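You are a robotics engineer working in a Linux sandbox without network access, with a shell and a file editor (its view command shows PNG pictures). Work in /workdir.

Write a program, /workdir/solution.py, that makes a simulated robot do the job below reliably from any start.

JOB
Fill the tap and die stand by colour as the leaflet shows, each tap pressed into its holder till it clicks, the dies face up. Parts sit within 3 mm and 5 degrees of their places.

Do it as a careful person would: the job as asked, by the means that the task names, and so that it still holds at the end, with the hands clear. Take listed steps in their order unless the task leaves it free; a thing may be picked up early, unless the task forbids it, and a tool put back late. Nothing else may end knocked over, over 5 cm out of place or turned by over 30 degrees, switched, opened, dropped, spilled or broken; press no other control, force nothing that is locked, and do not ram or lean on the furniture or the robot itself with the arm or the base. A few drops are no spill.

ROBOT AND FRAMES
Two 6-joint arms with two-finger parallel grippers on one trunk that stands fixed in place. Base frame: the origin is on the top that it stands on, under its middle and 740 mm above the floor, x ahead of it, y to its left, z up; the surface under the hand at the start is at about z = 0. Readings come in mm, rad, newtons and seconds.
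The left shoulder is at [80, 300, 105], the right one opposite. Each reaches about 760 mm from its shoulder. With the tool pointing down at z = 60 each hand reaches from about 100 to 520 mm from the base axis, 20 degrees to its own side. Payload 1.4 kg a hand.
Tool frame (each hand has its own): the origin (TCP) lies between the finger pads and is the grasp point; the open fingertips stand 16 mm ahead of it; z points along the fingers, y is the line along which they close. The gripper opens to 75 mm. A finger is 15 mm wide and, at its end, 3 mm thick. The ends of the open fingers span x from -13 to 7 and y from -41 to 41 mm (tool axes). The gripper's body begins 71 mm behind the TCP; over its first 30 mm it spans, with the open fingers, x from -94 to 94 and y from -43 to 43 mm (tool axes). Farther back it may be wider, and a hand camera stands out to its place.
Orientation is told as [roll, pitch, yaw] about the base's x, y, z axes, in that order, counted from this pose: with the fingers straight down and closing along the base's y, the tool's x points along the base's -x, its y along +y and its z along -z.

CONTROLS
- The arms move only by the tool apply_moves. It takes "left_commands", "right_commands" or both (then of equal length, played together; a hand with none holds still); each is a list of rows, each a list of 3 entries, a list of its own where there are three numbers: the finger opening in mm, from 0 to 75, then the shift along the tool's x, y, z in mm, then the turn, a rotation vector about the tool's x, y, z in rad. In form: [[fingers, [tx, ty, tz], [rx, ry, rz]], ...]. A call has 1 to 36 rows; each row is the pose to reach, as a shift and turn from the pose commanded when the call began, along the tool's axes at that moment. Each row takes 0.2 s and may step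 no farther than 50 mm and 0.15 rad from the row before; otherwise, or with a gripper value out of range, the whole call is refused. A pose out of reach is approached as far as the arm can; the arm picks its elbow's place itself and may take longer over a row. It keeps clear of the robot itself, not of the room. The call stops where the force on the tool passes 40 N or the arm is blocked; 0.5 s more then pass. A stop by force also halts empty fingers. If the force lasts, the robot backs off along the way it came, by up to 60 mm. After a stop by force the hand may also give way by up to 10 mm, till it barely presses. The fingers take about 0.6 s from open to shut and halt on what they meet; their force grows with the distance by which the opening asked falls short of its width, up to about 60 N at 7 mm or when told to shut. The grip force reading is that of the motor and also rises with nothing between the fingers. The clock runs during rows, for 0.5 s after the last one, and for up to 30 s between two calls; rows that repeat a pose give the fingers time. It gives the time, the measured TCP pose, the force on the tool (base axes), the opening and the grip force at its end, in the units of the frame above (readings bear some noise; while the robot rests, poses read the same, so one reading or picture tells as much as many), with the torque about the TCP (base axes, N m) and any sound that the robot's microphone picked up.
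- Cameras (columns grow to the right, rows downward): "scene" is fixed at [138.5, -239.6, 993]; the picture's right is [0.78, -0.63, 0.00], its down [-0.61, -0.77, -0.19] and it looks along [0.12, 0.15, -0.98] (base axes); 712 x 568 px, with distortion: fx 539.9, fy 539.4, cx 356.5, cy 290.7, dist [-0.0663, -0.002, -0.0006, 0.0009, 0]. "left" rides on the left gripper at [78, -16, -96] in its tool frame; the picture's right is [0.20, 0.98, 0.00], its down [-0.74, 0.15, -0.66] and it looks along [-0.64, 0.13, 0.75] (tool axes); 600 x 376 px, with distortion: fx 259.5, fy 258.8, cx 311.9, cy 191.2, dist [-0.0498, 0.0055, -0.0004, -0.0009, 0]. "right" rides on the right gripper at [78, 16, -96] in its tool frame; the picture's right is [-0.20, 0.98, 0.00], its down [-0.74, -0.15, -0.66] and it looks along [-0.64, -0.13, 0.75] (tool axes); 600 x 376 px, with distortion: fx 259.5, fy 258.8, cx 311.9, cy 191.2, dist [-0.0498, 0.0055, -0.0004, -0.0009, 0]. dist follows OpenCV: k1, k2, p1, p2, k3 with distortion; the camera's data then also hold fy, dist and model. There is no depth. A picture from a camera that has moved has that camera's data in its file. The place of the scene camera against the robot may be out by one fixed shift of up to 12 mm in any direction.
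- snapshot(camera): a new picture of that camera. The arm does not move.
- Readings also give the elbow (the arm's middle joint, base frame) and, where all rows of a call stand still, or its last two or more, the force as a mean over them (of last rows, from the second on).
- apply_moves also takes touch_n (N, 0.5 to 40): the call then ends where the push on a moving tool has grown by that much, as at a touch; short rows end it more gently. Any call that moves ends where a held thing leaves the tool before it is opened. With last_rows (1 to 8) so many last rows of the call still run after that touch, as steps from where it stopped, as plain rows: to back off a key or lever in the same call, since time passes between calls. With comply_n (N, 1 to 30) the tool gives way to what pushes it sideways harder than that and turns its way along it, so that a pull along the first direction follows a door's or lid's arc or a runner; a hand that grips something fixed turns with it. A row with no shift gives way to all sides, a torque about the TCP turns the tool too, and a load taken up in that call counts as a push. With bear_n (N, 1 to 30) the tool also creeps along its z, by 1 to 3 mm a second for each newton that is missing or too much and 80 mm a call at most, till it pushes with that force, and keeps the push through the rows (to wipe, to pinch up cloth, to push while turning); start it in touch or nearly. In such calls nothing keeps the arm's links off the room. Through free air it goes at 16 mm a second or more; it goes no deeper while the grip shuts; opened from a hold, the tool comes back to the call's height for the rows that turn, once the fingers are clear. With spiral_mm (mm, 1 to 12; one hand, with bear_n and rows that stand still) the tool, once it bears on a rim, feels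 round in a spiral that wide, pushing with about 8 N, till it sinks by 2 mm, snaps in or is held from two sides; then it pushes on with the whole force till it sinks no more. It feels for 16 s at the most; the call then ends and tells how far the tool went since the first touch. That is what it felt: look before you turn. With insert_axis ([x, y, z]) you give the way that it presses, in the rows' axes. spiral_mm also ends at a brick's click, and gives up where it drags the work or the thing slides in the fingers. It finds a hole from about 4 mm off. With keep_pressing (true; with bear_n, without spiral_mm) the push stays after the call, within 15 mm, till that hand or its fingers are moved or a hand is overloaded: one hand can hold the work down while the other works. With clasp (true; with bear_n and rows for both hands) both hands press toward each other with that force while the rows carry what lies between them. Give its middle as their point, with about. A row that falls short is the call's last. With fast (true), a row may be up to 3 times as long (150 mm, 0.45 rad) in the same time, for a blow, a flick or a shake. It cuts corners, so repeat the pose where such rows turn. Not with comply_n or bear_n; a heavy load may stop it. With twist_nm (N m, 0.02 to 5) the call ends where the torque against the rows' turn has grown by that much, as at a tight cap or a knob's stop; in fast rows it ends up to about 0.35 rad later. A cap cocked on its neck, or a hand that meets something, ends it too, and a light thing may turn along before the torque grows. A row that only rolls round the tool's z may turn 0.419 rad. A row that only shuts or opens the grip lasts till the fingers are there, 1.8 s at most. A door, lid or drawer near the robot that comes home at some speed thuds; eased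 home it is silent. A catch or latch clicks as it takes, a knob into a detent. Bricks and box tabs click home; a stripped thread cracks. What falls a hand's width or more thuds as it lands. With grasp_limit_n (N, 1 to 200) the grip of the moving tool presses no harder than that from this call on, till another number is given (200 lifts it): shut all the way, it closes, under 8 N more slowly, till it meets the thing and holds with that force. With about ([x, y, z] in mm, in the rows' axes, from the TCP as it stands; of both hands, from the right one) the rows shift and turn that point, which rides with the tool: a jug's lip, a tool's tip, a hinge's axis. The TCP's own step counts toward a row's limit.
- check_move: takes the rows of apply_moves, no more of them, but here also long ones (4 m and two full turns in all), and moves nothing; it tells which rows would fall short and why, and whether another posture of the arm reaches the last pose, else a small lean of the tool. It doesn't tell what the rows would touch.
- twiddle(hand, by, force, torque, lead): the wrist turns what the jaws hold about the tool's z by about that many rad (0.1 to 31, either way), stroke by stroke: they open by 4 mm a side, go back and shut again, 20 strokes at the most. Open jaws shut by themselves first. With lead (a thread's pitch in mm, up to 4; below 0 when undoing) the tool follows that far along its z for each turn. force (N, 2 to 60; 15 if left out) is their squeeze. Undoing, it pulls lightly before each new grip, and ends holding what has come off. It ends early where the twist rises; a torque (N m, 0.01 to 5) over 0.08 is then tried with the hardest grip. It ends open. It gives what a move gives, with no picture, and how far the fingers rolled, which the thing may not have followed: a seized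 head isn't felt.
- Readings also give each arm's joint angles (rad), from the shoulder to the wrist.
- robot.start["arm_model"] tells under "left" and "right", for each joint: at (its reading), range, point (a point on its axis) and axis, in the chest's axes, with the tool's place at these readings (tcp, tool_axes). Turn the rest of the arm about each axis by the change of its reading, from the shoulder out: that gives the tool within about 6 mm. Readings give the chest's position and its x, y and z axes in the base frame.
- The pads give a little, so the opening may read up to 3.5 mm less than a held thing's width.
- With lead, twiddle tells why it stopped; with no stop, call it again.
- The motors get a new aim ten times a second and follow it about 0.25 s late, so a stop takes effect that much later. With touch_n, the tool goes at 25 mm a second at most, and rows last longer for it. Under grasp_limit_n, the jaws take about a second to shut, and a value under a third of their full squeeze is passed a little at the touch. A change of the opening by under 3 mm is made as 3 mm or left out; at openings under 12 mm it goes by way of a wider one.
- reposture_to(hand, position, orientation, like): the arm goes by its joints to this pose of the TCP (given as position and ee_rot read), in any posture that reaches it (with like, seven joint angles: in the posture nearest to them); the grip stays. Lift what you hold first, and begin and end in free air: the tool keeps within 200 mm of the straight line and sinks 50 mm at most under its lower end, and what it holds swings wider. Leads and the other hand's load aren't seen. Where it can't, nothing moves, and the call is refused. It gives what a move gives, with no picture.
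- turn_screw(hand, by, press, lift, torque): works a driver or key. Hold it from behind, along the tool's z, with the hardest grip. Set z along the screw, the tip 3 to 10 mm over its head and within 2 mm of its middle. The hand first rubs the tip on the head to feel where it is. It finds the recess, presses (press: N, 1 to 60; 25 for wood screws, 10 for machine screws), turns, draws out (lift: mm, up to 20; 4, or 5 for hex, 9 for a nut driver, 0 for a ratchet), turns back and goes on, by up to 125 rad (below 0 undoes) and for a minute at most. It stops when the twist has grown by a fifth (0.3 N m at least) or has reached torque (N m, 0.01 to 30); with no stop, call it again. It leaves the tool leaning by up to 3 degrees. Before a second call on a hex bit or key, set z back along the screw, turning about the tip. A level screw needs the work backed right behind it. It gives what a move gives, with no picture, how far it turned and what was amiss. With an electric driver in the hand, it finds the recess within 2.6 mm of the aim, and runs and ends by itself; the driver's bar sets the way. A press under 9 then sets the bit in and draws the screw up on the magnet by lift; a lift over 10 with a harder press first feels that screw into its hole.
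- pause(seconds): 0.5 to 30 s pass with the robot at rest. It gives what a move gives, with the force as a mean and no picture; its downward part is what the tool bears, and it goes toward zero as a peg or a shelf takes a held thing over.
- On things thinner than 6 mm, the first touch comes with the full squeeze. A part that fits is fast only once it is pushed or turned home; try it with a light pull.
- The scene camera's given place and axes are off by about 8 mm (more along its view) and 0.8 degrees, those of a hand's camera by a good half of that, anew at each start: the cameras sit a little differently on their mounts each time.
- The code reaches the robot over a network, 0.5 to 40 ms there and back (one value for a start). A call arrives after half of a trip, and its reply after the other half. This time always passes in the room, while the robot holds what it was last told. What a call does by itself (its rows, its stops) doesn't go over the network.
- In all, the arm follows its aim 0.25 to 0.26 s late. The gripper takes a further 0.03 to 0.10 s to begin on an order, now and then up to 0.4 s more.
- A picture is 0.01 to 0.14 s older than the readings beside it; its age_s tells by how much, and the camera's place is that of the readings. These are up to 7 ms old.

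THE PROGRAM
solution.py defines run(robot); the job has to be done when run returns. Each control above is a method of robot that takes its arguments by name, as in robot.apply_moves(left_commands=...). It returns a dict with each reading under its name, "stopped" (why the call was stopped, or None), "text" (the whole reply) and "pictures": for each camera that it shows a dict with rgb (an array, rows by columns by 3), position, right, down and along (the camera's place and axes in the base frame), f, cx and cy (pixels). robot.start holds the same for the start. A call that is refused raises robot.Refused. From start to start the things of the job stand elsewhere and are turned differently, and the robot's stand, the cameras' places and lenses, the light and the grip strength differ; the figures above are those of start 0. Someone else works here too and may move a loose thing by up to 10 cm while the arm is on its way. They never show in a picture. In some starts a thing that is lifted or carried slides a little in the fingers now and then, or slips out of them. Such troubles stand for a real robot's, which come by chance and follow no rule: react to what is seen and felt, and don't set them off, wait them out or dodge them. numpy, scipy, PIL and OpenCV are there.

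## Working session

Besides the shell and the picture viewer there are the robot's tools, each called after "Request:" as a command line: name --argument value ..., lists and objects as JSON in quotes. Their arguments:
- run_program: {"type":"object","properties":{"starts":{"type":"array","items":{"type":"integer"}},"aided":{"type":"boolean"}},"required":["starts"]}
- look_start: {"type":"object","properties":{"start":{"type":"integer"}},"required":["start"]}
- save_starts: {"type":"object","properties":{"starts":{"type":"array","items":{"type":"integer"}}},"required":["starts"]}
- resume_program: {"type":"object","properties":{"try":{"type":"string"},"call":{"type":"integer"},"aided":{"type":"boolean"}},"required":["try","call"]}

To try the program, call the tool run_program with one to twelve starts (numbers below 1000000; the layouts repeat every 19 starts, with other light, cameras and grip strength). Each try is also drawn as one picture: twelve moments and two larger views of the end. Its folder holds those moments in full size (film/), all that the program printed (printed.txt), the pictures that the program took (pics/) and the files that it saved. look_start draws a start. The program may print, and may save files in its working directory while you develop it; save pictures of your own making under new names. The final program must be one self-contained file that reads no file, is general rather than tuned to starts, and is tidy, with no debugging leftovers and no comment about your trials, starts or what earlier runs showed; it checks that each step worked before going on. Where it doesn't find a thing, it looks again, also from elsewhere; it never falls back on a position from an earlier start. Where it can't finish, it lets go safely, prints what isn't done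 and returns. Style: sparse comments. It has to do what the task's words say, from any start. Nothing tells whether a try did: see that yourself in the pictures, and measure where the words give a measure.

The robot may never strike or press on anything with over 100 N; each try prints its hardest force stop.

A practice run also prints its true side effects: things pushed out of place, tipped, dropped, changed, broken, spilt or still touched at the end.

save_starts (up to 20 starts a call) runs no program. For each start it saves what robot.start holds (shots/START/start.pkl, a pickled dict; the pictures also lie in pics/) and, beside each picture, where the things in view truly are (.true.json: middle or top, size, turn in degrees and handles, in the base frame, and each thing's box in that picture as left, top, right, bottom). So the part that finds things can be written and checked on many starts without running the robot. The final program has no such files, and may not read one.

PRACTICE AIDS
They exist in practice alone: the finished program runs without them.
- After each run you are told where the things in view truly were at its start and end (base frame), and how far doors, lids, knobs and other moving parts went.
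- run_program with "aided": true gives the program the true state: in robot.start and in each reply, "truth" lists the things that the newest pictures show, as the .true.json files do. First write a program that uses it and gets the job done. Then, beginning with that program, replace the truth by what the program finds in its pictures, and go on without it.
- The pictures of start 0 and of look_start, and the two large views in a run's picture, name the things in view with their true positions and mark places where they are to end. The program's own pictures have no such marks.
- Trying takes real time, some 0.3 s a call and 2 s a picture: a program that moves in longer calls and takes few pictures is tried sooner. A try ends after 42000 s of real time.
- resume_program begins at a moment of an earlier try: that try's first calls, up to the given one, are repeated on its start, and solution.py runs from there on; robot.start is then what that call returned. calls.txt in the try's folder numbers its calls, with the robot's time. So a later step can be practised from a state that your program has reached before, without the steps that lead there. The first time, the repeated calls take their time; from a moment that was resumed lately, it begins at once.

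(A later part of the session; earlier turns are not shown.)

View /workdir/tmp/a.png

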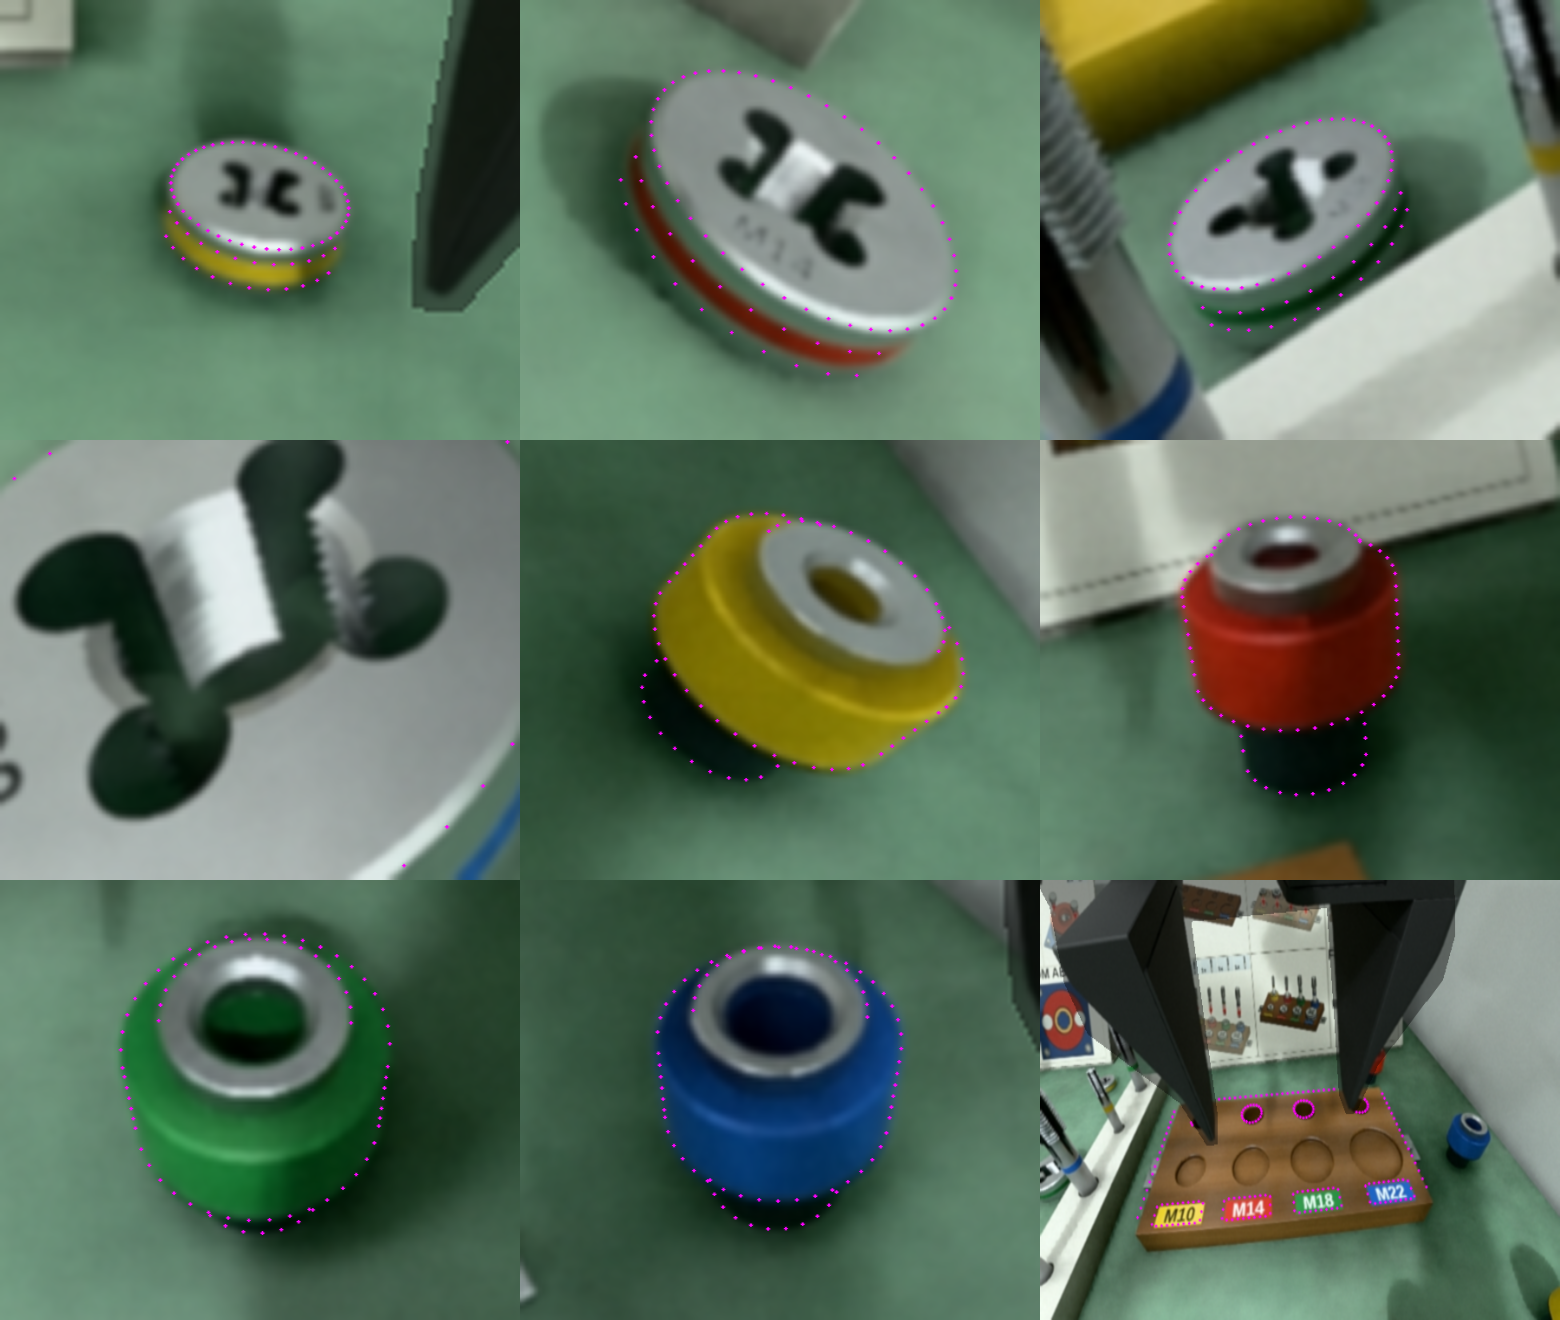

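```bash
cd /workdir && ls -la . src dev runs && wc -l src/*.py dev/*.py && cat src/a_geom.py
```

```text
.:
total 48
drwxr-xr-x  9 agent agent 4096 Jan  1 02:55 .
drwxr-xr-x 22 root  root  4096 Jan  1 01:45 ..
drwxr-xr-x  2 agent agent 4096 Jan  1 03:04 dev
drwxr-xr-x  2 agent agent 4096 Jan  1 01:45 pics
drwxr-xr-x  8 agent agent 4096 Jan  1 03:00 runs
drwxr-xr-x 40 agent agent 4096 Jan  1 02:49 shots
-rw-r--r--  1 agent agent 9329 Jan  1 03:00 solution.py
drwxr-xr-x  2 agent agent 4096 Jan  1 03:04 src
drwxr-xr-x  3 agent agent 4096 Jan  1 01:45 start0
drwxr-xr-x  2 agent agent 4096 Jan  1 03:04 tmp

dev:
total 92
drwxr-xr-x 2 agent agent 4096 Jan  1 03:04 .
drwxr-xr-x 9 agent agent 4096 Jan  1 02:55 ..
-rw-r--r-- 1 agent agent 3660 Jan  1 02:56 arm1.py
-rw-r--r-- 1 agent agent 1264 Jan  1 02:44 cam0.py
-rw-r--r-- 1 agent agent 2126 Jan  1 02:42 e1.py
-rw-r--r-- 1 agent agent 2227 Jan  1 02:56 e2.py
-rw-r--r-- 1 agent agent 1062 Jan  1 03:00 e3.py
-rw-r--r-- 1 agent agent 1959 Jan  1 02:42 kin0.py
-rw-r--r-- 1 agent agent 1289 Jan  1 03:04 lib.py
-rw-r--r-- 1 agent agent  645 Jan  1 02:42 t1.py
-rw-r--r-- 1 agent agent 1154 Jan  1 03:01 t10.py
-rw-r--r-- 1 agent agent 1535 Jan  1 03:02 t11.py
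-rw-r--r-- 1 agent agent 2571 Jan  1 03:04 t12.py
-rw-r--r-- 1 agent agent  889 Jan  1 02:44 t2.py
-rw-r--r-- 1 agent agent  458 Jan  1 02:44 t3.py
-rw-r--r-- 1 agent agent 4296 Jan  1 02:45 t4.py
-rw-r--r-- 1 agent agent 2248 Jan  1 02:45 t5.py
-rw-r--r-- 1 agent agent  413 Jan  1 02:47 t6.py
-rw-r--r-- 1 agent agent 4855 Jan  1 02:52 t7.py
-rw-r--r-- 1 agent agent  927 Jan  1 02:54 t8.py
-rw-r--r-- 1 agent agent  929 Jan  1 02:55 t9.py

runs:
total 32
drwxr-xr-x 8 agent agent 4096 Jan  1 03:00 .
drwxr-xr-x 9 agent agent 4096 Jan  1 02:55 ..
drwxr-xr-x 3 agent agent 4096 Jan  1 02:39 002_start16
drwxr-xr-x 4 agent agent 4096 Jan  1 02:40 003_start3
drwxr-xr-x 4 agent agent 4096 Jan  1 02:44 004_start22
drwxr-xr-x 4 agent agent 4096 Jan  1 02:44 004_start3
drwxr-xr-x 4 agent agent 4096 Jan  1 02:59 006_start41
drwxr-xr-x 4 agent agent 4096 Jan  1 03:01 007_start5

src:
total 40
drwxr-xr-x 2 agent agent  4096 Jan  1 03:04 .
drwxr-xr-x 9 agent agent  4096 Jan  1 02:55 ..
-rw-r--r-- 1 agent agent  4607 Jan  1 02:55 a_geom.py
-rw-r--r-- 1 agent agent 14593 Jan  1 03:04 b_vision.py
-rw-r--r-- 1 agent agent  5790 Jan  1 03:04 c_arm.py
  136 src/a_geom.py
  334 src/b_vision.py
  131 src/c_arm.py
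   67 dev/arm1.py
   23 dev/cam0.py
   44 dev/e1.py
   35 dev/e2.py
   25 dev/e3.py
   39 dev/kin0.py
   21 dev/lib.py
   14 dev/t1.py
   15 dev/t10.py
   26 dev/t11.py
   43 dev/t12.py
   20 dev/t2.py
    8 dev/t3.py
   81 dev/t4.py
   33 dev/t5.py
    7 dev/t6.py
   86 dev/t7.py
   19 dev/t8.py
   16 dev/t9.py
 1223 total
import cv2
import numpy as np
from scipy.optimize import least_squares
from scipy.spatial.transform import Rotation

UP = np.array([0.0, 0.0, 1.0])
DOWN = np.diag([-1.0, 1.0, -1.0])
COLOURS = ("yellow", "red", "green", "blue")


# ---------------------------------------------------------------- geometry

def unit(v):
    return v / np.maximum(np.linalg.norm(v, axis=-1, keepdims=True), 1e-9)


def rot(v):
    return cv2.Rodrigues(np.asarray(v, float))[0]


def rotvec(R):
    return Rotation.from_matrix(R).as_rotvec()


def pose(R=None, p=(0, 0, 0)):
    T = np.eye(4)
    if R is not None:
        T[:3, :3] = R
    T[:3, 3] = p
    return T


def inv(T):
    return pose(T[:3, :3].T, -T[:3, :3].T @ T[:3, 3])


def at(T, P):
    return np.asarray(P, float) @ T[:3, :3].T + T[:3, 3]


def shifted(T, d):
    return pose(T[:3, :3], T[:3, 3] + d)


def nudged(T, x):
    return T @ pose(rot(x[:3]), x[3:6])


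def flat(x, y, z=0.0, yaw=0.0):
    return pose(rot(UP * yaw), (x, y, z))


def tool_rot(yaw, tilt):
    """Fingers closing level, leaning by tilt towards the heading yaw."""
    return rot(UP * yaw) @ rot([0, -tilt, 0]) @ DOWN


def turn_onto(a, b):
    c = np.cross(a, b)
    return rot(unit(c) * np.arctan2(np.linalg.norm(c), a @ b))


def angle(a, b):
    return np.degrees(np.arctan2(np.linalg.norm(np.cross(a, b)), a @ b))


def between(A, B, f):
    return pose(rot(rotvec(B[:3, :3] @ A[:3, :3].T) * f) @ A[:3, :3], A[:3, 3] * (1 - f) + B[:3, 3] * f)


def wrap(a):
    return (a + np.pi) % (2 * np.pi) - np.pi


JOINTS = [0, 1, 3, 4, 5, 6]


class Chain:
    """Kinematics of one arm, referred to its upright posture."""
    ZERO = np.array([0, 0, 0, 0, np.pi / 2, 0])

    def __init__(self, model, chest):
        self.limits = np.array(model["range"])[JOINTS]
        self.zero = np.array(model["at"])[JOINTS]
        self.point = np.array(model["point"])[JOINTS] + chest
        self.axis = unit(np.array(model["axis"])[JOINTS])
        self.tool = pose(Rotation.from_matrix(np.array(model["tool_axes"]).T).as_matrix(), model["tcp"] + chest)
        tool, self.point, axis = self.links(self.ZERO)
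        self.zero, self.axis, self.tool = self.ZERO, np.round(axis), pose(None, tool[:3, 3])
        self.base = self.point[0, :2].copy()
        self.point[:, 1] = self.tool[1, 3] = self.base[1]
        self.wrist = np.array([self.point[5, 0], self.base[1], self.point[4, 2]])

    def links(self, q):
        T, points, axes = np.eye(4), [], []
        for p, a, turn in zip(self.point, self.axis, q - self.zero):
            points.append(at(T, p))
            axes.append(T[:3, :3] @ a)
            R = rot(a * turn)
            T = T @ pose(R, p - R @ p)
        return T @ self.tool, np.array(points), np.array(axes)

    def fk(self, q):
        return self.links(q)[0]

    def jacobian(self, q, point=(0, 0, 0)):
        T, points, axes = self.links(q)
        return np.vstack([np.cross(axes, at(T, point) - points).T, axes.T])

    def ik(self, T):
        R, P = T[:3, :3], self.point
        W = T[:3, 3] - R @ (self.tool[:3, 3] - self.wrist)
        heading = np.arctan2(W[1] - self.base[1], W[0] - self.base[0])
        R = rot(-UP * heading) @ R
        pitch = np.arctan2(R[0, 2], R[2, 2]) % (2 * np.pi)
        lean, roll = -np.arcsin(np.clip(R[1, 2], -1, 1)), np.arctan2(R[1, 0], R[1, 1])
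        upper, fore, hand = (complex(d[2], d[0]) for d in (P[2] - P[1], P[3] - P[2], self.wrist - P[3]))
        goal = complex(W[2] - P[1, 2], np.hypot(*(W[:2] - self.base)) - P[1, 0] + P[0, 0]) - hand * np.exp(1j * pitch)
        c = (abs(goal) ** 2 - abs(upper) ** 2 - abs(fore) ** 2) / (2 * abs(upper) * abs(fore))
        if abs(c) > 1:
            return None
        elbow = np.arccos(c) - np.angle(fore / upper)
        shoulder = np.angle(goal / (upper + fore * np.exp(1j * elbow)))
        return self.ZERO + np.array([heading * self.axis[0, 2], shoulder, elbow, pitch - shoulder - elbow,
                                     lean * self.axis[4, 0], roll * self.axis[5, 2]])

    def margin(self, q):
        return -1.0 if q is None else min((q - self.limits[:, 0]).min(), (self.limits[:, 1] - q).min())

    def weight(self, q):
        """Rough gravity torque on each joint, N m."""
        T, points, axes = self.links(q)
        masses = ((1, 1.2, points[1:3].mean(0)), (2, 1.0, points[2:4].mean(0)), (3, 0.45, points[4]),
                  (5, 0.9, at(T, (-35, 0, -100))))
        lever = np.array([sum(m * (p - points[j]) for last, m, p in masses if last >= j) for j in range(6)])
        return -9.81e-3 * (lever[:, 1] * axes[:, 0] - lever[:, 0] * axes[:, 1])
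```

```bash
cd /workdir && cat src/b_vision.py
```

```text
# ---------------------------------------------------------------- pictures

YELLOW, RED, GREEN, BLUE, TABLE, WOOD, STEEL, DARK, LIGHT = range(9)


def ramp(x, a, b):
    return np.clip((x - a) / (b - a), 0, 1)


def colour_maps(rgb):
    """Per pixel, how much it looks like each material, after white balance."""
    log = np.log(rgb + 8)
    u, v = log[..., 0] - log[..., 2], log[..., 1] - (log[..., 0] + log[..., 2]) / 2
    value = rgb.max(2)
    neutral = (np.abs(u) < 0.3) & (np.abs(v - 0.02) < 0.1) & (value > 80) & (value < 245)
    if neutral.sum() > 1000:
        u, v = u - np.clip(np.median(u[neutral]) - 0.02, -0.12, 0.15), v - np.clip(np.median(v[neutral]), 0, 0.06)
    chroma, hue = np.hypot(u, 1.155 * v), np.degrees(np.arctan2(1.155 * v, u))

    def band(middle, half, soft):
        return ramp(np.abs((hue - middle + 180) % 360 - 180), half + soft, half)

    lit = ramp(value, 14, 28)
    green = band(115, 22, 12) * ramp(chroma, 0.62, 0.92) * lit
    maps = [band(28, 8, 5) * ramp(chroma, 0.6, 1.1) * lit,
            band(-28, 13, 7) * ramp(chroma, 0.5, 0.9) * lit,
            green,
            band(180, 17, 12) * ramp(chroma, 0.4, 0.8) * lit,
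            band(105, 27, 15) * ramp(chroma, 0.08, 0.2) * lit * (1 - green),
            band(6, 11, 6) * ramp(chroma, 0.25, 0.45) * lit,
            ramp(chroma, 0.27, 0.11) * ramp(value, 45, 70),
            ramp(value, 65, 30) * ramp(chroma, 0.9, 0.5),
            log.mean(2) * 1.5]
    return np.array(maps, np.float32)


def sample(image, uv, smooth=cv2.INTER_LINEAR):
    shape = uv.shape[:-1]
    uv = np.clip(uv, -1e4, 1e4).astype(np.float32).reshape(-1, shape[-1], 2)
    out = cv2.remap(image, uv, None, smooth, borderMode=cv2.BORDER_REPLICATE)
    return out.reshape(shape + image.shape[2:])


class View:
    """One picture with the pose of its camera."""

    def __init__(self, picture):
        self.rgb = cv2.GaussianBlur(np.asarray(picture["rgb"], np.float32), (0, 0), 0.7)
        self.maps = colour_maps(self.rgb)
        self.size = np.array(self.rgb.shape[1::-1])
        self.focal = np.array([picture["f"], picture.get("fy", picture["f"])], float)
        self.centre = np.array([picture["cx"], picture["cy"]], float)
        self.dist = np.array(picture.get("dist", np.zeros(5)), float)
        axes = np.array([picture["right"], picture["down"], picture["along"]], float).T
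        self.T = pose(Rotation.from_matrix(axes).as_matrix(), picture["position"])
        self.open = np.ones(self.rgb.shape[:2], np.uint8)
        self.source = self.state = None

    @property
    def eye(self):
        return self.T[:3, 3]

    def project(self, P, T=None):
        T = self.T if T is None else T
        X = (np.asarray(P, float) - T[:3, 3]) @ T[:3, :3]
        z = np.maximum(X[..., 2], 1e-3)
        x, y = X[..., 0] / z, X[..., 1] / z
        r2 = np.minimum(x * x + y * y, 4)
        k1, k2, p1, p2, k3 = self.dist
        g = 1 + r2 * (k1 + r2 * (k2 + r2 * k3))
        return np.stack([x * g + 2 * p1 * x * y + p2 * (r2 + 2 * x * x),
                         y * g + 2 * p2 * x * y + p1 * (r2 + 2 * y * y)], -1) * self.focal + self.centre

    def rays(self, uv):
        K = np.array([[self.focal[0], 0, self.centre[0]], [0, self.focal[1], self.centre[1]], [0, 0, 1]])
        xy = cv2.undistortPoints(np.asarray(uv, float).reshape(-1, 1, 2), K, self.dist).reshape(-1, 2)
        return unit(np.c_[xy, np.ones(len(xy))]) @ self.T[:3, :3].T

    def on_plane(self, uv, z):
        d = self.rays(uv)
        return self.eye + d * ((z - self.eye[2]) / np.minimum(d[:, 2], -1e-3))[:, None]

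    def sees(self, uv, border=3):
        ok = ((uv >= border) & (uv < self.size - 1 - border)).all(-1)
        ij = np.where(ok[..., None], uv, 0).round().astype(int)
        return ok & (self.open[ij[..., 1], ij[..., 0]] > 0)

    def kind_at(self, kind, uv):
        ij = np.clip(uv, 0, self.size - 1.001)
        i, f = ij.astype(int), ij % 1
        x, y, fx, fy = i[..., 0], i[..., 1], f[..., 0], f[..., 1]
        m = self.maps
        return ((m[kind, y, x] * (1 - fx) + m[kind, y, x + 1] * fx) * (1 - fy)
                + (m[kind, y + 1, x] * (1 - fx) + m[kind, y + 1, x + 1] * fx) * fy)

    def scale(self, p):
        """Pixels per millimetre at a point."""
        return self.focal[0] / max((p - self.eye) @ self.T[:3, 2], 20.0)


# ---------------------------------------------------------------- shapes

def edges(P, along, out, kind, side=1):
    """Rows of edge samples: point, tangent, outward way, material, and the side it lies on."""
    n = len(P)
    return np.c_[P, np.broadcast_to(along, (n, 3)), np.broadcast_to(out, (n, 3)), np.full(n, kind), np.full(n, side)]


def line(a, b, out, kind, n, side=1):
    a, b = np.array(a, float), np.array(b, float)
    f = np.linspace(0.1, 0.9, n)[:, None] if n > 1 else np.array([[0.5]])
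    return edges(a + (b - a) * f, unit(b - a), out, kind, side)


def circle(centre, r, kind, n, side=1):
    a = (np.arange(n) + 0.5) * 2 * np.pi / n
    out = np.c_[np.cos(a), np.sin(a), np.zeros(n)]
    return edges(centre + r * out, np.cross(UP, out), out, kind, side)


def rectangle(centre, hx, hy, kind, nx, ny):
    c = np.array(centre, float)
    return np.vstack([line(c + (s * hx, -hy, 0), c + (s * hx, hy, 0), (s, 0, 0), kind, ny) for s in (1, -1)]
                     + [line(c + (-hx, s * hy, 0), c + (hx, s * hy, 0), (0, s, 0), kind, nx) for s in (1, -1)])


def limbs(eye, r, z0, z1, kind, n):
    spread = np.arccos(min(r / max(np.hypot(eye[0], eye[1]), 1e-6), 1.0))
    if spread < 0.5:
        return np.zeros((0, 11))
    rows = []
    for a in np.arctan2(eye[1], eye[0]) + np.array([spread, -spread]):
        out = np.array([np.cos(a), np.sin(a), 0])
        rows.append(line(r * out + UP * z0, r * out + UP * z1, out, kind, n))
    return np.vstack(rows)


def facing(rows, eye):
    return ((eye - rows[:, :3]) * rows[:, 6:9]).sum(1) > 0


def blocked(P, eye, r, z0, z1):
    """Whether an upright cylinder lies between the points and the eye."""
    d = eye - P
    a, b = np.maximum((d[:, :2] ** 2).sum(1), 1e-9), (P[:, :2] * d[:, :2]).sum(1)
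    disc = b * b - a * ((P[:, :2] ** 2).sum(1) - r * r)
    root = np.sqrt(np.maximum(disc, 0))
    dz = np.where(np.abs(d[:, 2]) < 1e-6, 1e-6, d[:, 2])
    t0, t1 = (z0 - P[:, 2]) / dz, (z1 - P[:, 2]) / dz
    first = np.maximum(np.maximum((-b - root) / a, np.minimum(t0, t1)), 0)
    return (disc > 0) & (first < np.minimum(np.minimum((-b + root) / a, np.maximum(t0, t1)), 1))


class Turned:
    """A round part, with its origin in the middle of its foot."""
    solids = ()

    def visible(self, rows, eye):
        rows = np.vstack(rows)
        for r, z0, z1 in self.solids:
            rows = rows[~blocked(rows[:, :3], eye, r - 0.4, z0 + 0.4, z1 - 0.4)]
        return rows


class Die(Turned):
    kind = "die"

    def __init__(self, colour):
        self.colour, self.name = colour, COLOURS[colour] + " die"
        self.radius, self.height = ((15, 11), (19, 14), (22.5, 18), (27.5, 22))[colour]
        self.solids = [(self.radius, 0, self.height)]
        self.k = np.array([0.5, 0.5, 0.5, 0.0, 0.5, 0.5, 2.5, 0.0])

    def outline(self, eye):
        r, h, k = self.radius, self.height, self.k
        top = circle(UP * (h - k[0]), r - k[1], STEEL, 48)
        front = circle(UP * (h - k[4]), r - k[2], LIGHT, 48)
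        upper = circle(UP * (h / 2 + k[3] + k[6]), r + k[7], self.colour, 32, -1)
        lower = circle(UP * (h / 2 + k[3] - k[6]), r + k[7], self.colour, 32)
        rows = [top[~facing(top, eye)], front[facing(front, eye)]]
        if np.hypot(*eye[:2]) > 0.4 * abs(eye[2]):
            rows += [e[facing(e, eye * (0.3, 0.3, 1))] for e in (upper, lower)]
        return np.vstack(rows)


class Holder(Turned):
    kind, radius, height = "holder", 19.0, 46.0
    solids = [(12, 0, 20), (18.5, 20, 40), (13, 40, 46)]

    def __init__(self, colour):
        self.colour, self.name = colour, COLOURS[colour] + " holder"
        self.k = np.array([19, 39.5, 21, 13.2, 45.5, 12, 0.0, 19])

    def outline(self, eye):
        k = self.k
        top, foot = circle(UP * k[1], k[7], self.colour, 40), circle(UP * k[2], k[0], self.colour, 40)
        nose, stub = circle(UP * k[4], k[3], STEEL, 32), circle(UP * k[6], k[5], LIGHT, 24, -1)
        shank = limbs(eye, k[5], 1, 19, LIGHT, 5)
        shank[:, 10] = -1
        return self.visible([top[~facing(top, eye)], foot[facing(foot, eye)], nose[~facing(nose, eye)], stub[facing(stub, eye)],
                             limbs(eye, k[0], k[2], k[1], self.colour, 6), shank], eye)


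class Stand:
    name, solids = "stand", ()
    k = np.array([69.5, 139.4, 0, 0, 101.4, 37, -29.6, -101.4, 43.4, 12.6, -55.1, 8.2, 22.1])
    height = 30.0

    def outline(self, eye):
        k = self.k
        rim = rectangle((k[2], k[3], self.height), k[0], k[1], WOOD, 16, 32)
        rows = [rim[~facing(rim, eye)]]
        for colour, y in enumerate(k[4:8]):
            rows += [circle((k[8], y, self.height), k[9], LIGHT, 20, -1),
                     rectangle((k[10], y, self.height), k[11], k[12], colour, 3, 8)]
        return np.vstack(rows)


# ---------------------------------------------------------------- edge fitting

def pixel_normals(view, T, rows):
    p = view.project(at(T, rows[:, :3]))
    t = unit(view.project(at(T, rows[:, :3] + 0.3 * rows[:, 3:6])) - p)
    n = np.c_[t[:, 1], -t[:, 0]]
    way = ((view.project(at(T, rows[:, :3] + 0.3 * rows[:, 6:9])) - p) * n).sum(1)
    return p, n * np.where(way < 0, -1, 1)[:, None]


def exposed(view, shape, T, others=()):
    rows = shape.outline(at(inv(T), view.eye))
    P = at(T, rows[:, :3])
    keep = view.sees(view.project(P))
    for other, where in others:
        back = inv(where)
        for r, z0, z1 in other.solids:
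            keep &= ~blocked(at(back, P), at(back, view.eye), r + 2, z0 - 1, z1 + 2)
    return rows[keep], keep.mean() if len(keep) else 0.0


def contrast(view, rows, p, n, step):
    """How well the pixels p separate each sample's material from its surroundings, 0 to 1."""
    kind, side = rows[:, 9].astype(int), rows[:, 10]
    return np.clip(side * (view.kind_at(kind, p - step * n) - view.kind_at(kind, p + step * n)), 0, 1)


def trace(view, T, rows, reach):
    p, n = pixel_normals(view, T, rows)
    s = np.arange(-reach - 1, reach + 1.01, 0.5)
    G = p + n * s[:, None, None]
    colour = sample(view.rgb, G, cv2.INTER_CUBIC)
    slope, s = np.linalg.norm(colour[2:] - colour[:-2], axis=-1), s[1:-1]
    fitting = contrast(view, rows, G[1:-1], n, 1.5)
    peak = (slope[1:-1] >= slope[:-2]) & (slope[1:-1] >= slope[2:])
    merit = (np.sqrt(slope) * fitting * np.exp(-0.5 * (s[:, None] / reach) ** 2))[1:-1] * peak
    j, i = merit.argmax(0) + 1, np.arange(len(p))
    a, b, c = slope[j - 1, i], slope[j, i], slope[j + 1, i]
    offset = s[j] + 0.25 * np.clip((a - c) / np.minimum(a - 2 * b + c, -1e-6), -1, 1)
    weight = ramp(fitting[j, i], 0.08, 0.3) * ramp(b, 2, 6) * (merit.max(0) > 0)
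    return p + n * offset[:, None], n, weight


def best_shift(view, shape, T, shifts, others=(), step=2.0):
    rows = exposed(view, shape, T, others)[0]
    if len(rows) < 8:
        return T
    n = pixel_normals(view, T, rows)[1]
    p = view.project(at(T, rows[:, :3]) + shifts[:, None])
    score = (np.sqrt(contrast(view, rows, p, n, step)) * view.sees(p)).mean(1)
    far = np.linalg.norm(shifts, axis=1)
    return shifted(T, shifts[np.argmax(score - 0.03 * far / far.max())])


def disc(radius, step):
    g = np.arange(-int(radius / step), int(radius / step) + 1) * step
    P = np.stack(np.meshgrid(g, g, [0.0]), -1).reshape(-1, 3)
    return P[np.linalg.norm(P, axis=1) <= radius]


class Fit:
    """Pose of a shape from its edges in a picture; spread is the prior's sigma in the shape's own axes."""

    def __init__(self, view, shape, T, spread, others=(), reaches=(5, 3, 2)):
        spread = np.asarray(spread, float)
        prior = np.linalg.inv(np.diag(spread ** 2) if spread.ndim == 1 else spread)
        start, x = T, np.zeros(6)
        self.T, self.info, self.support, self.count, self.shown = T, np.zeros((6, 6)), 0.0, 0, 0.0
        for reach in reaches:
            rows, self.shown = exposed(view, shape, self.T, others)
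            if len(rows) < 8:
                self.support = 0.0
                return
            q, n, w = trace(view, self.T, rows, reach)
            P, sigma = rows[:, :3], 0.4 * np.sqrt(max(len(rows) / 25, 1))
            for _ in range(4):
                p = view.project(at(self.T, P))
                e = ((p - q) * n).sum(1)
                moves = [np.cross(a, P) for a in np.eye(3)] + list(np.eye(3))
                A = np.array([((view.project(at(self.T, P + 1e-4 * m)) - p) * n).sum(1) for m in moves]).T * 1e4
                k = w / (1 + (e / (0.25 * reach)) ** 2) / sigma ** 2
                self.info = A.T @ (A * k[:, None])
                x = x - np.linalg.solve(self.info + prior, A.T @ (k * e) + prior @ x)
                self.T = nudged(start, x)
            good = (np.abs(((view.project(at(self.T, P)) - q) * n).sum(1)) < 1.0) * w
            self.support, self.count = good.mean(), good.sum()
        self.strain = np.sqrt(x @ prior @ x)
        self.cov = np.linalg.inv(self.info + prior)


class Fingers:
    """Outline of the two fingers in the tool frame."""
    INNER = np.array([[6, 0, 16], [-4.7, 0, 16.2], [-14.2, 0, 6], [-21.9, 0, -4], [-31.7, 0, -18], [-41.8, 0, -32]])
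    OUTER = np.array([[6, 2.6, 16], [6.7, 7, -11.5], [7.2, 19.2, -42]])

    def __init__(self, gap):
        self.gap = gap

    def outline(self, eye):
        rows = []
        for s in (1, -1):
            inner, outer = (V * (1, s, 1) + (0, s * self.gap / 2, 0) for V in (self.INNER, self.OUTER))
            rows += [line(a, b, (-1, -s, 1), LIGHT, n, -1) for a, b, n in zip(inner, inner[1:], (4, 5, 5, 6, 6))]
            rows += [line(a, b, (0, s, 0), LIGHT, n, -1) for a, b, n in zip(outer, outer[1:], (12, 18))]
            rows.append(line(inner[0], outer[0], UP, LIGHT, 2, -1))
        return np.vstack(rows)

    def hulls(self):
        tip = [(x, y, 16) for x in (6, -5) for y in (0, 2.6)]
        waist = [(x, y, -11.5) for x in (7, -28) for y in (0, 7)]
        root = [(x, y, z) for x, z in ((7, -42), (5, -54), (-15, -80), (-60, -55)) for y in (0, 26)]
        parts = [np.array(V) * (1, s, 1) + (0, s * self.gap / 2, 0) for V in (tip + waist, waist + root) for s in (1, -1)]
        wide = max(self.gap / 2 + 28, 52)
        return parts + [np.array([(x, y, z) for x in (-8, -90) for y in (-wide, wide) for z in (-60, -110)])]
```

```bash
cd /workdir && cat src/c_arm.py dev/arm1.py dev/lib.py dev/t12.py
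```

```text
# ---------------------------------------------------------------- the arms

class Camera:
    """The fixed camera, with the error of its given pose."""

    def __init__(self):
        self.x = np.zeros(6)
        self.mean, self.info = np.zeros(6), np.diag(1 / np.array([0.012] * 3 + [9, 9, 14]) ** 2)

    def camera(self, state):
        return nudged(state, self.x)

    def sensitivity(self, state, p):
        return rigid_sensitivity(self.camera(state), p)


def rigid_sensitivity(T, p):
    """Turn, and shift at p, per turn and shift along the axes of T."""
    R = T[:3, :3]
    return np.block([[R, np.zeros((3, 3))], [np.cross(R.T, p - T[:3, 3]).T, R]])


class Hand:
    """Where a hand truly is: joint offsets, sag and backlash, and the camera's seat, all learnt from pictures."""

    def __init__(self, start, side):
        self.side = side
        self.chain = Chain(start["arm_model"][side], np.array(start["chest position"], float))
        self.x, self.mean = np.zeros(19), np.zeros(19)
        self.info = np.diag(1 / np.array([0.03] * 6 + [0.002, 0.002, 0.01, 0.01, 0.01, 0.01] + [0.003] + [0.008] * 3 + [4, 4, 6]) ** 2)
        reading = pose(Rotation.from_euler("xyz", start[side + "_ee_rot"]).as_matrix() @ DOWN, start[side + "_position"])
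        self.seat = inv(reading) @ View(start["pictures"][side]).T

    @property
    def mount(self):
        return nudged(self.seat, self.x[13:])

    def terms(self, q, way):
        weight = self.chain.weight(q)
        return np.c_[np.eye(6), np.diag(weight - (0, 4, 5, 0, 0, 0)), np.clip(weight / 0.05 - way, -1, 1)]

    def true_joints(self, q, way):
        return q + self.terms(q, way) @ self.x[:13]

    def camera(self, state):
        return self.chain.fk(self.true_joints(*state)) @ self.mount

    def sensitivity(self, state, p):
        T, points, axes = self.chain.links(self.true_joints(*state))
        joints = np.vstack([axes.T, np.cross(axes, p - points).T])
        return np.c_[joints @ self.terms(*state), rigid_sensitivity(T @ self.mount, p)]

    def fit_mount(self, views):
        """Finds the camera's seat from the fingers' outline in pictures, given as (view, gap)."""
        info = np.diag(1 / np.array([0.008] * 3 + [4, 4, 6]) ** 2)
        x = np.zeros(6)
        for view, gap in views:
            keep, view.T, view.open = (view.T, view.open), nudged(self.seat, x), np.ones_like(view.open)
            cov = np.linalg.inv(info)
            reach = 3 * np.sqrt(cov[3, 3]) + 1
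            shifts = np.vstack([disc(reach, 0.8) + UP * z * reach for z in (-1, -0.5, 0, 0.5, 1)]) @ view.T[:3, :3].T
            S = rigid_sensitivity(view.T, np.zeros(3))
            fit = Fit(view, Fingers(gap), best_shift(view, Fingers(gap), np.eye(4), shifts), S @ cov @ S.T * 4)
            if fit.support > 0.45:
                seen = inv(self.seat) @ inv(fit.T) @ view.T
                gain = S.T @ fit.info @ S
                x = np.linalg.solve(info + gain, info @ x + gain @ np.r_[rotvec(seen[:3, :3]), seen[:3, 3]])
                info = info + gain
            view.T, view.open = keep
        self.x[13:] = self.mean[13:] = x
        self.info[13:, 13:] = info
        return fit.support

    def mask(self, view, gap):
        view.open[:] = 1
        for hull in Fingers(gap).hulls():
            uv = np.clip(view.project(hull, self.mount), -2000, 2000)
            cv2.fillConvexPoly(view.open, cv2.convexHull(uv.round().astype(np.int32)), 0)
        view.open = cv2.erode(view.open, np.ones((7, 7), np.uint8))


class Sighting:
    """A thing's pose as one picture gave it, relative to the camera."""
    FLOOR = np.array([0.004] * 3 + [0.5] * 3)

    def __init__(self, view, thing, fit):
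        self.source, self.state, self.thing = view.source, view.state, thing
        self.relative = inv(view.T) @ fit.T
        cov = np.linalg.inv(fit.info + np.diag([1e-2] * 3 + [1e-4] * 3) + (0 if thing.shape.name == "stand" else np.diag([1e4] * 3 + [0] * 3)))
        cov += np.diag(self.FLOOR ** 2)
        if thing.shape.name != "stand":
            cov[:3, :3] += np.eye(3) * 1e3
        self.info = np.linalg.inv(cov)


def adjust(sightings, rounds=5):
    """Refits the cameras' errors and the things' places on the bench to all sightings."""
    sources = list({id(s.source): s.source for s in sightings}.values())
    things = list({id(s.thing): s.thing for s in sightings}.values())
    edges_at = np.cumsum([0] + [len(s.x) for s in sources] + [3] * len(things))
    span = {id(o): slice(a, b) for o, a, b in zip(sources + things, edges_at, edges_at[1:])}
    for turn in range(rounds):
        H, g = np.eye(edges_at[-1]) * 1e-6, np.zeros(edges_at[-1])
        for s in sources:
            i = span[id(s)]
            H[i, i] += s.info
            g[i] += s.info @ (s.x - s.mean)
        for s in sightings:
            seen, T = s.source.camera(s.state) @ s.relative, s.thing.T
            back = np.kron(np.eye(2), seen[:3, :3].T)
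            e = back @ np.r_[rotvec(seen[:3, :3] @ T[:3, :3].T), seen[:3, 3] - T[:3, 3]]
            A = np.zeros((6, len(g)))
            A[:, span[id(s.source)]] = back @ s.source.sensitivity(s.state, seen[:3, 3])
            A[:, span[id(s.thing)]] = -back[:, [3, 4, 2]]
            s.miss, s.error = e, np.sqrt(e @ s.info @ e)
            W = s.info / (1 + (s.error / (4 + 30 * 0.3 ** turn * (rounds > 3))) ** 2)
            H += A.T @ W @ A
            g += A.T @ W @ e
        step = -np.linalg.solve(H, g)
        for s in sources:
            s.x = s.x + step[span[id(s)]]
        for t in things:
            dx, dy, yaw = step[span[id(t)]]
            t.T = pose(rot(UP * yaw * (t.shape.name == "stand")) @ t.T[:3, :3], t.T[:3, 3] + (dx, dy, 0))


class Thing:
    def __init__(self, shape, T):
        self.shape, self.T = shape, T
import pickle
LOG=[]
class Arm:
    STICK = np.array([6, 13, 19, 16, 14, 19]) * 1e-3
    def __init__(self, robot, side):
        self.robot, self.side = robot, side
        self.chain = Chain(robot.start["arm_model"][side], np.array([0,0,105.]))
        self.read(robot.start)
        self.lag = np.zeros(6); self.opening = 75.0
    def read(self, r):
        s=self.side
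        q = np.array(r[s + "_joint angles"])[JOINTS]
        F = self.chain.fk(q)
        R = Rotation.from_euler("xyz", r[s + "_ee_rot"]).as_matrix() @ DOWN
        miss = np.r_[r[s + "_position"] - F[:3, 3], rotvec(R @ F[:3, :3].T)]
        w = 1 / np.array([0.15] * 3 + [8e-4] * 3)
        A = self.chain.jacobian(q) * w[:, None]
        self.q = q + np.linalg.solve(A.T @ A + np.eye(6) / 7e-4 ** 2, A.T @ (miss * w))
        self.r=r
    @property
    def T(self): return self.chain.fk(self.q)
    def send(self, aims, **kw):
        aim=self.q+self.lag
        path=[]
        last=self.chain.fk(aim)
        for q in aims:
            T=self.chain.fk(q)
            n=int(max(np.linalg.norm(T[:3,3]-last[:3,3])/48,np.linalg.norm(rotvec(T[:3,:3]@last[:3,:3].T))/0.14))+1
            path+=[between(last,T,(i+1)/n) for i in range(n)]; last=T
        C=self.chain.fk(aim)
        for i in range(0,len(path),36):
            D=[inv(C)@T for T in path[i:i+36]]
            r=self.robot.apply_moves(**{self.side+'_commands':[[self.opening,d[:3,3].tolist(),rotvec(d[:3,:3]).tolist()] for d in D]},**kw)
            C=path[i:i+36][-1]
            if r['stopped'] or 'out of reach' in r['text']: print(r['text'])
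        self.read(r); self.lag=aims[-1]-self.q
        LOG.append(dict(kind='move',side=self.side,q=self.q,lag=self.lag.copy(),r={k:v for k,v in r.items() if k not in('pictures','truth')}))
    def follow(self, qs, gain=1.0):
        q0=self.q; lag=self.lag.copy(); aims=[]; last=q0; way=np.zeros(6); turn=q0.copy()
        for q in qs:
            d=q-last; s=np.where(np.abs(d)>3e-4,np.sign(d),0)
            turn=np.where(s*way<0,last,turn); way=np.where(s!=0,s,way)
            new=np.where(s==0,lag,np.where(s*lag>gain*self.STICK*.5,s*np.clip(s*lag,gain*self.STICK,self.STICK),s*gain*self.STICK))
            lag=new
            aims.append(np.clip(q+lag,self.chain.limits[:,0]+.002,self.chain.limits[:,1]-.002)); last=np.where(s!=0,q,last)
        self.send(aims+aims[-1:])
        moved=(self.q-turn)*way>2e-3
        self.lag=np.where(moved,way*self.STICK,np.clip(self.lag,-self.STICK*1.3,self.STICK*1.3))
    def go(self,T,step=25,fine=0):
        A=self.T; dist=max(np.linalg.norm(T[:3,3]-A[:3,3])/step,np.linalg.norm(rotvec(T[:3,:3]@A[:3,:3].T))/0.1)
        n=int(dist*1.3)+2
        f=np.arange(1,n+1)/n; f=1-(1-f)**1.5
        qs=[self.chain.ik(between(A,T,x)) for x in f]
        assert min(self.chain.margin(q) for q in qs)>0,(T,[self.chain.margin(q) for q in qs])
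        self.follow(qs)
        E=[self.err(T)]
        for i in range(fine):
            self.follow([qs[-1]],.9); E.append(self.err(T))
        if fine: print(np.round(E,1).tolist())
    def err(self,T):
        A=self.T; return np.linalg.norm(A[:3,3]-T[:3,3]),np.linalg.norm(rotvec(T[:3,:3]@A[:3,:3].T))*1000
    def grip(self,g,**kw):
        self.opening=g; self.send([self.q+self.lag]*5,**kw)
    def snap(self,cam=None,tag=''):
        r=self.robot.snapshot(camera=cam or self.side)
        LOG.append(dict(kind='pic',tag=tag,side=cam or self.side,q=self.q,lag=self.lag.copy(),pic=r['pictures'][cam or self.side],truth=r.get('truth'),r={k:v for k,v in self.r.items() if k not in('pictures','truth')}))
def P(x,y,z,yaw,tilt): return pose(tool_rot(np.radians(yaw),np.radians(tilt)),(x,y,z))
import glob,pickle,json,os,sys,time
_src=''.join(open(f).read() for f in sorted(glob.glob('/workdir/src/[a-z]_*.py')))
open('/workdir/tmp/all.py','w').write(_src)
exec(compile(_src,'/workdir/tmp/all.py','exec'))
np.set_printoptions(precision=2,suppress=True,linewidth=170)
def save(name,im): cv2.imwrite('/workdir/tmp/'+name,np.clip(im,0,255).astype(np.uint8)[...,::-1] if im.ndim==3 else im)
def grid(ims,n):
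    ims=list(ims)
    while len(ims)%n: ims.append(ims[0]*0)
    return np.vstack([np.hstack(ims[i:i+n]) for i in range(0,len(ims),n)])
def overlay(view,items,centre=None,w=130,h=110,s=4,others=()):
    if centre is None: x=y=0; w,h=view.size
    else:
        c=view.project(centre); x=int(np.clip(c[0]-w//2,0,view.size[0]-w)); y=int(np.clip(c[1]-h//2,0,view.size[1]-h))
    im=cv2.resize(view.rgb[y:y+h,x:x+w]*(0.6+0.4*view.open[y:y+h,x:x+w,None]).astype(np.float32),None,fx=s,fy=s,interpolation=cv2.INTER_CUBIC).clip(0,255).astype(np.uint8)
    for shape,T in items:
        rows=exposed(view,shape,T,others)[0]
        if not len(rows): continue
        for p in view.project(at(T,rows[:,:3])):
            cv2.circle(im,tuple((((p-[x,y]+.5)*s-.5)*16).astype(int).tolist()),20 if s>1 else 12,(255,0,255),-1,cv2.LINE_AA,4)
    return im[::-1,::-1] if view.size[1]<400 else im
from lib import *
start=pickle.load(open('/workdir/shots/3/start.pkl','rb'))
def load(run):
    L=[l for l in pickle.load(open(f'../runs/{run}/log.pkl','rb')) if l['kind']=='pic' and l['side']!='scene']
    hands={s:Hand(start,s) for s in ('left','right')}; V=[]
    for l in L:
        v=View(l['pic']); s=l['side']; v.source=hands[s]; v.gap=l['r'][s+'_finger_gap']; v.truth=l['truth']
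        if 'q' in l: v.state=(l['q'],np.sign(l['lag']))
        else:
            q=hands[s].chain.ik(v.T@inv(hands[s].seat)); v.state=(q,np.sign(hands[s].chain.ik(l['C'])-q))
        V.append(v)
    for s,h in hands.items():
        vs=[(v,v.gap) for v in V if v.source is h and v.gap>10]
        if vs: print(s,h.fit_mount(vs[:16]),h.x[13:]*[1e3,1e3,1e3,1,1,1])
    for v in V: v.source.mask(v,v.gap); v.T=v.source.camera(v.state)
    return V,hands
TR={t['name']:t for t in json.load(open('/workdir/shots/3/pics/000_scene.true.json'))['things']}
things=[Thing(Stand(),flat(360,-200))]+[Thing(C(i),flat(*TR[c+n]['centre'][:2])) for C,n in((Die,' banded die'),(Holder,' tap holder')) for i,c in enumerate(COLOURS)]
def sight(V,search):
    S=[]
    for v in V:
        v.T=v.source.camera(v.state)
        for t in things:
            if t.shape.name!='stand' and v.scale(t.T[:3,3])<.8: continue
            T=best_shift(v,t.shape,t.T,disc(search,1.5)) if search else t.T
            f=Fit(v,t.shape,T,[.03]*3+[6]*3 if t.shape.name=='stand' else [.004]*3+[6]*3,reaches=(8,5,3,2) if search and t.shape.name=='stand' else (4,3,2))
            if f.support>.55 and f.count>(70 if t.shape.name=='stand' else 25): s=Sighting(v,t,f); s.view=v; s.fit=f; S.append(s)
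    return S
if __name__=='__main__':
  for run in ('006_start41','004_start3','004_start22'):
    V,hands=load(run)
    for search in (25,10,0):
        S=sight(V,search); adjust(S)
    print(len(S),'err',np.percentile([s.error for s in S],[50,90,100]),'stand miss',np.std([s.miss for s in S if s.thing is things[0]],0)*[1e3,1e3,1e3,1,1,1])
    for h in hands.values(): print(h.x[:13]*1e3,h.x[13:]*[1e3,1e3,1e3,1,1,1])
    print([t.T[:2,3].round(1).tolist() for t in things])
    if run[2]=='6':
        ims=[]
        for t in things[1:]:
            ss=sorted([s for s in S if s.thing is t],key=lambda s:-s.fit.count*s.view.scale(t.T[:3,3]))
            if ss: s=ss[0]; ims.append(overlay(s.view,[(t.shape,s.fit.T)],s.fit.T[:3,3]+UP*t.shape.height/2)); print(t.shape.name,len(ss),s.fit.support)
        ims.append(cv2.resize(overlay(V[1],[(things[0].shape,things[0].T)],s=1),(520,440)))
        save('a.png',grid(ims,3))
```

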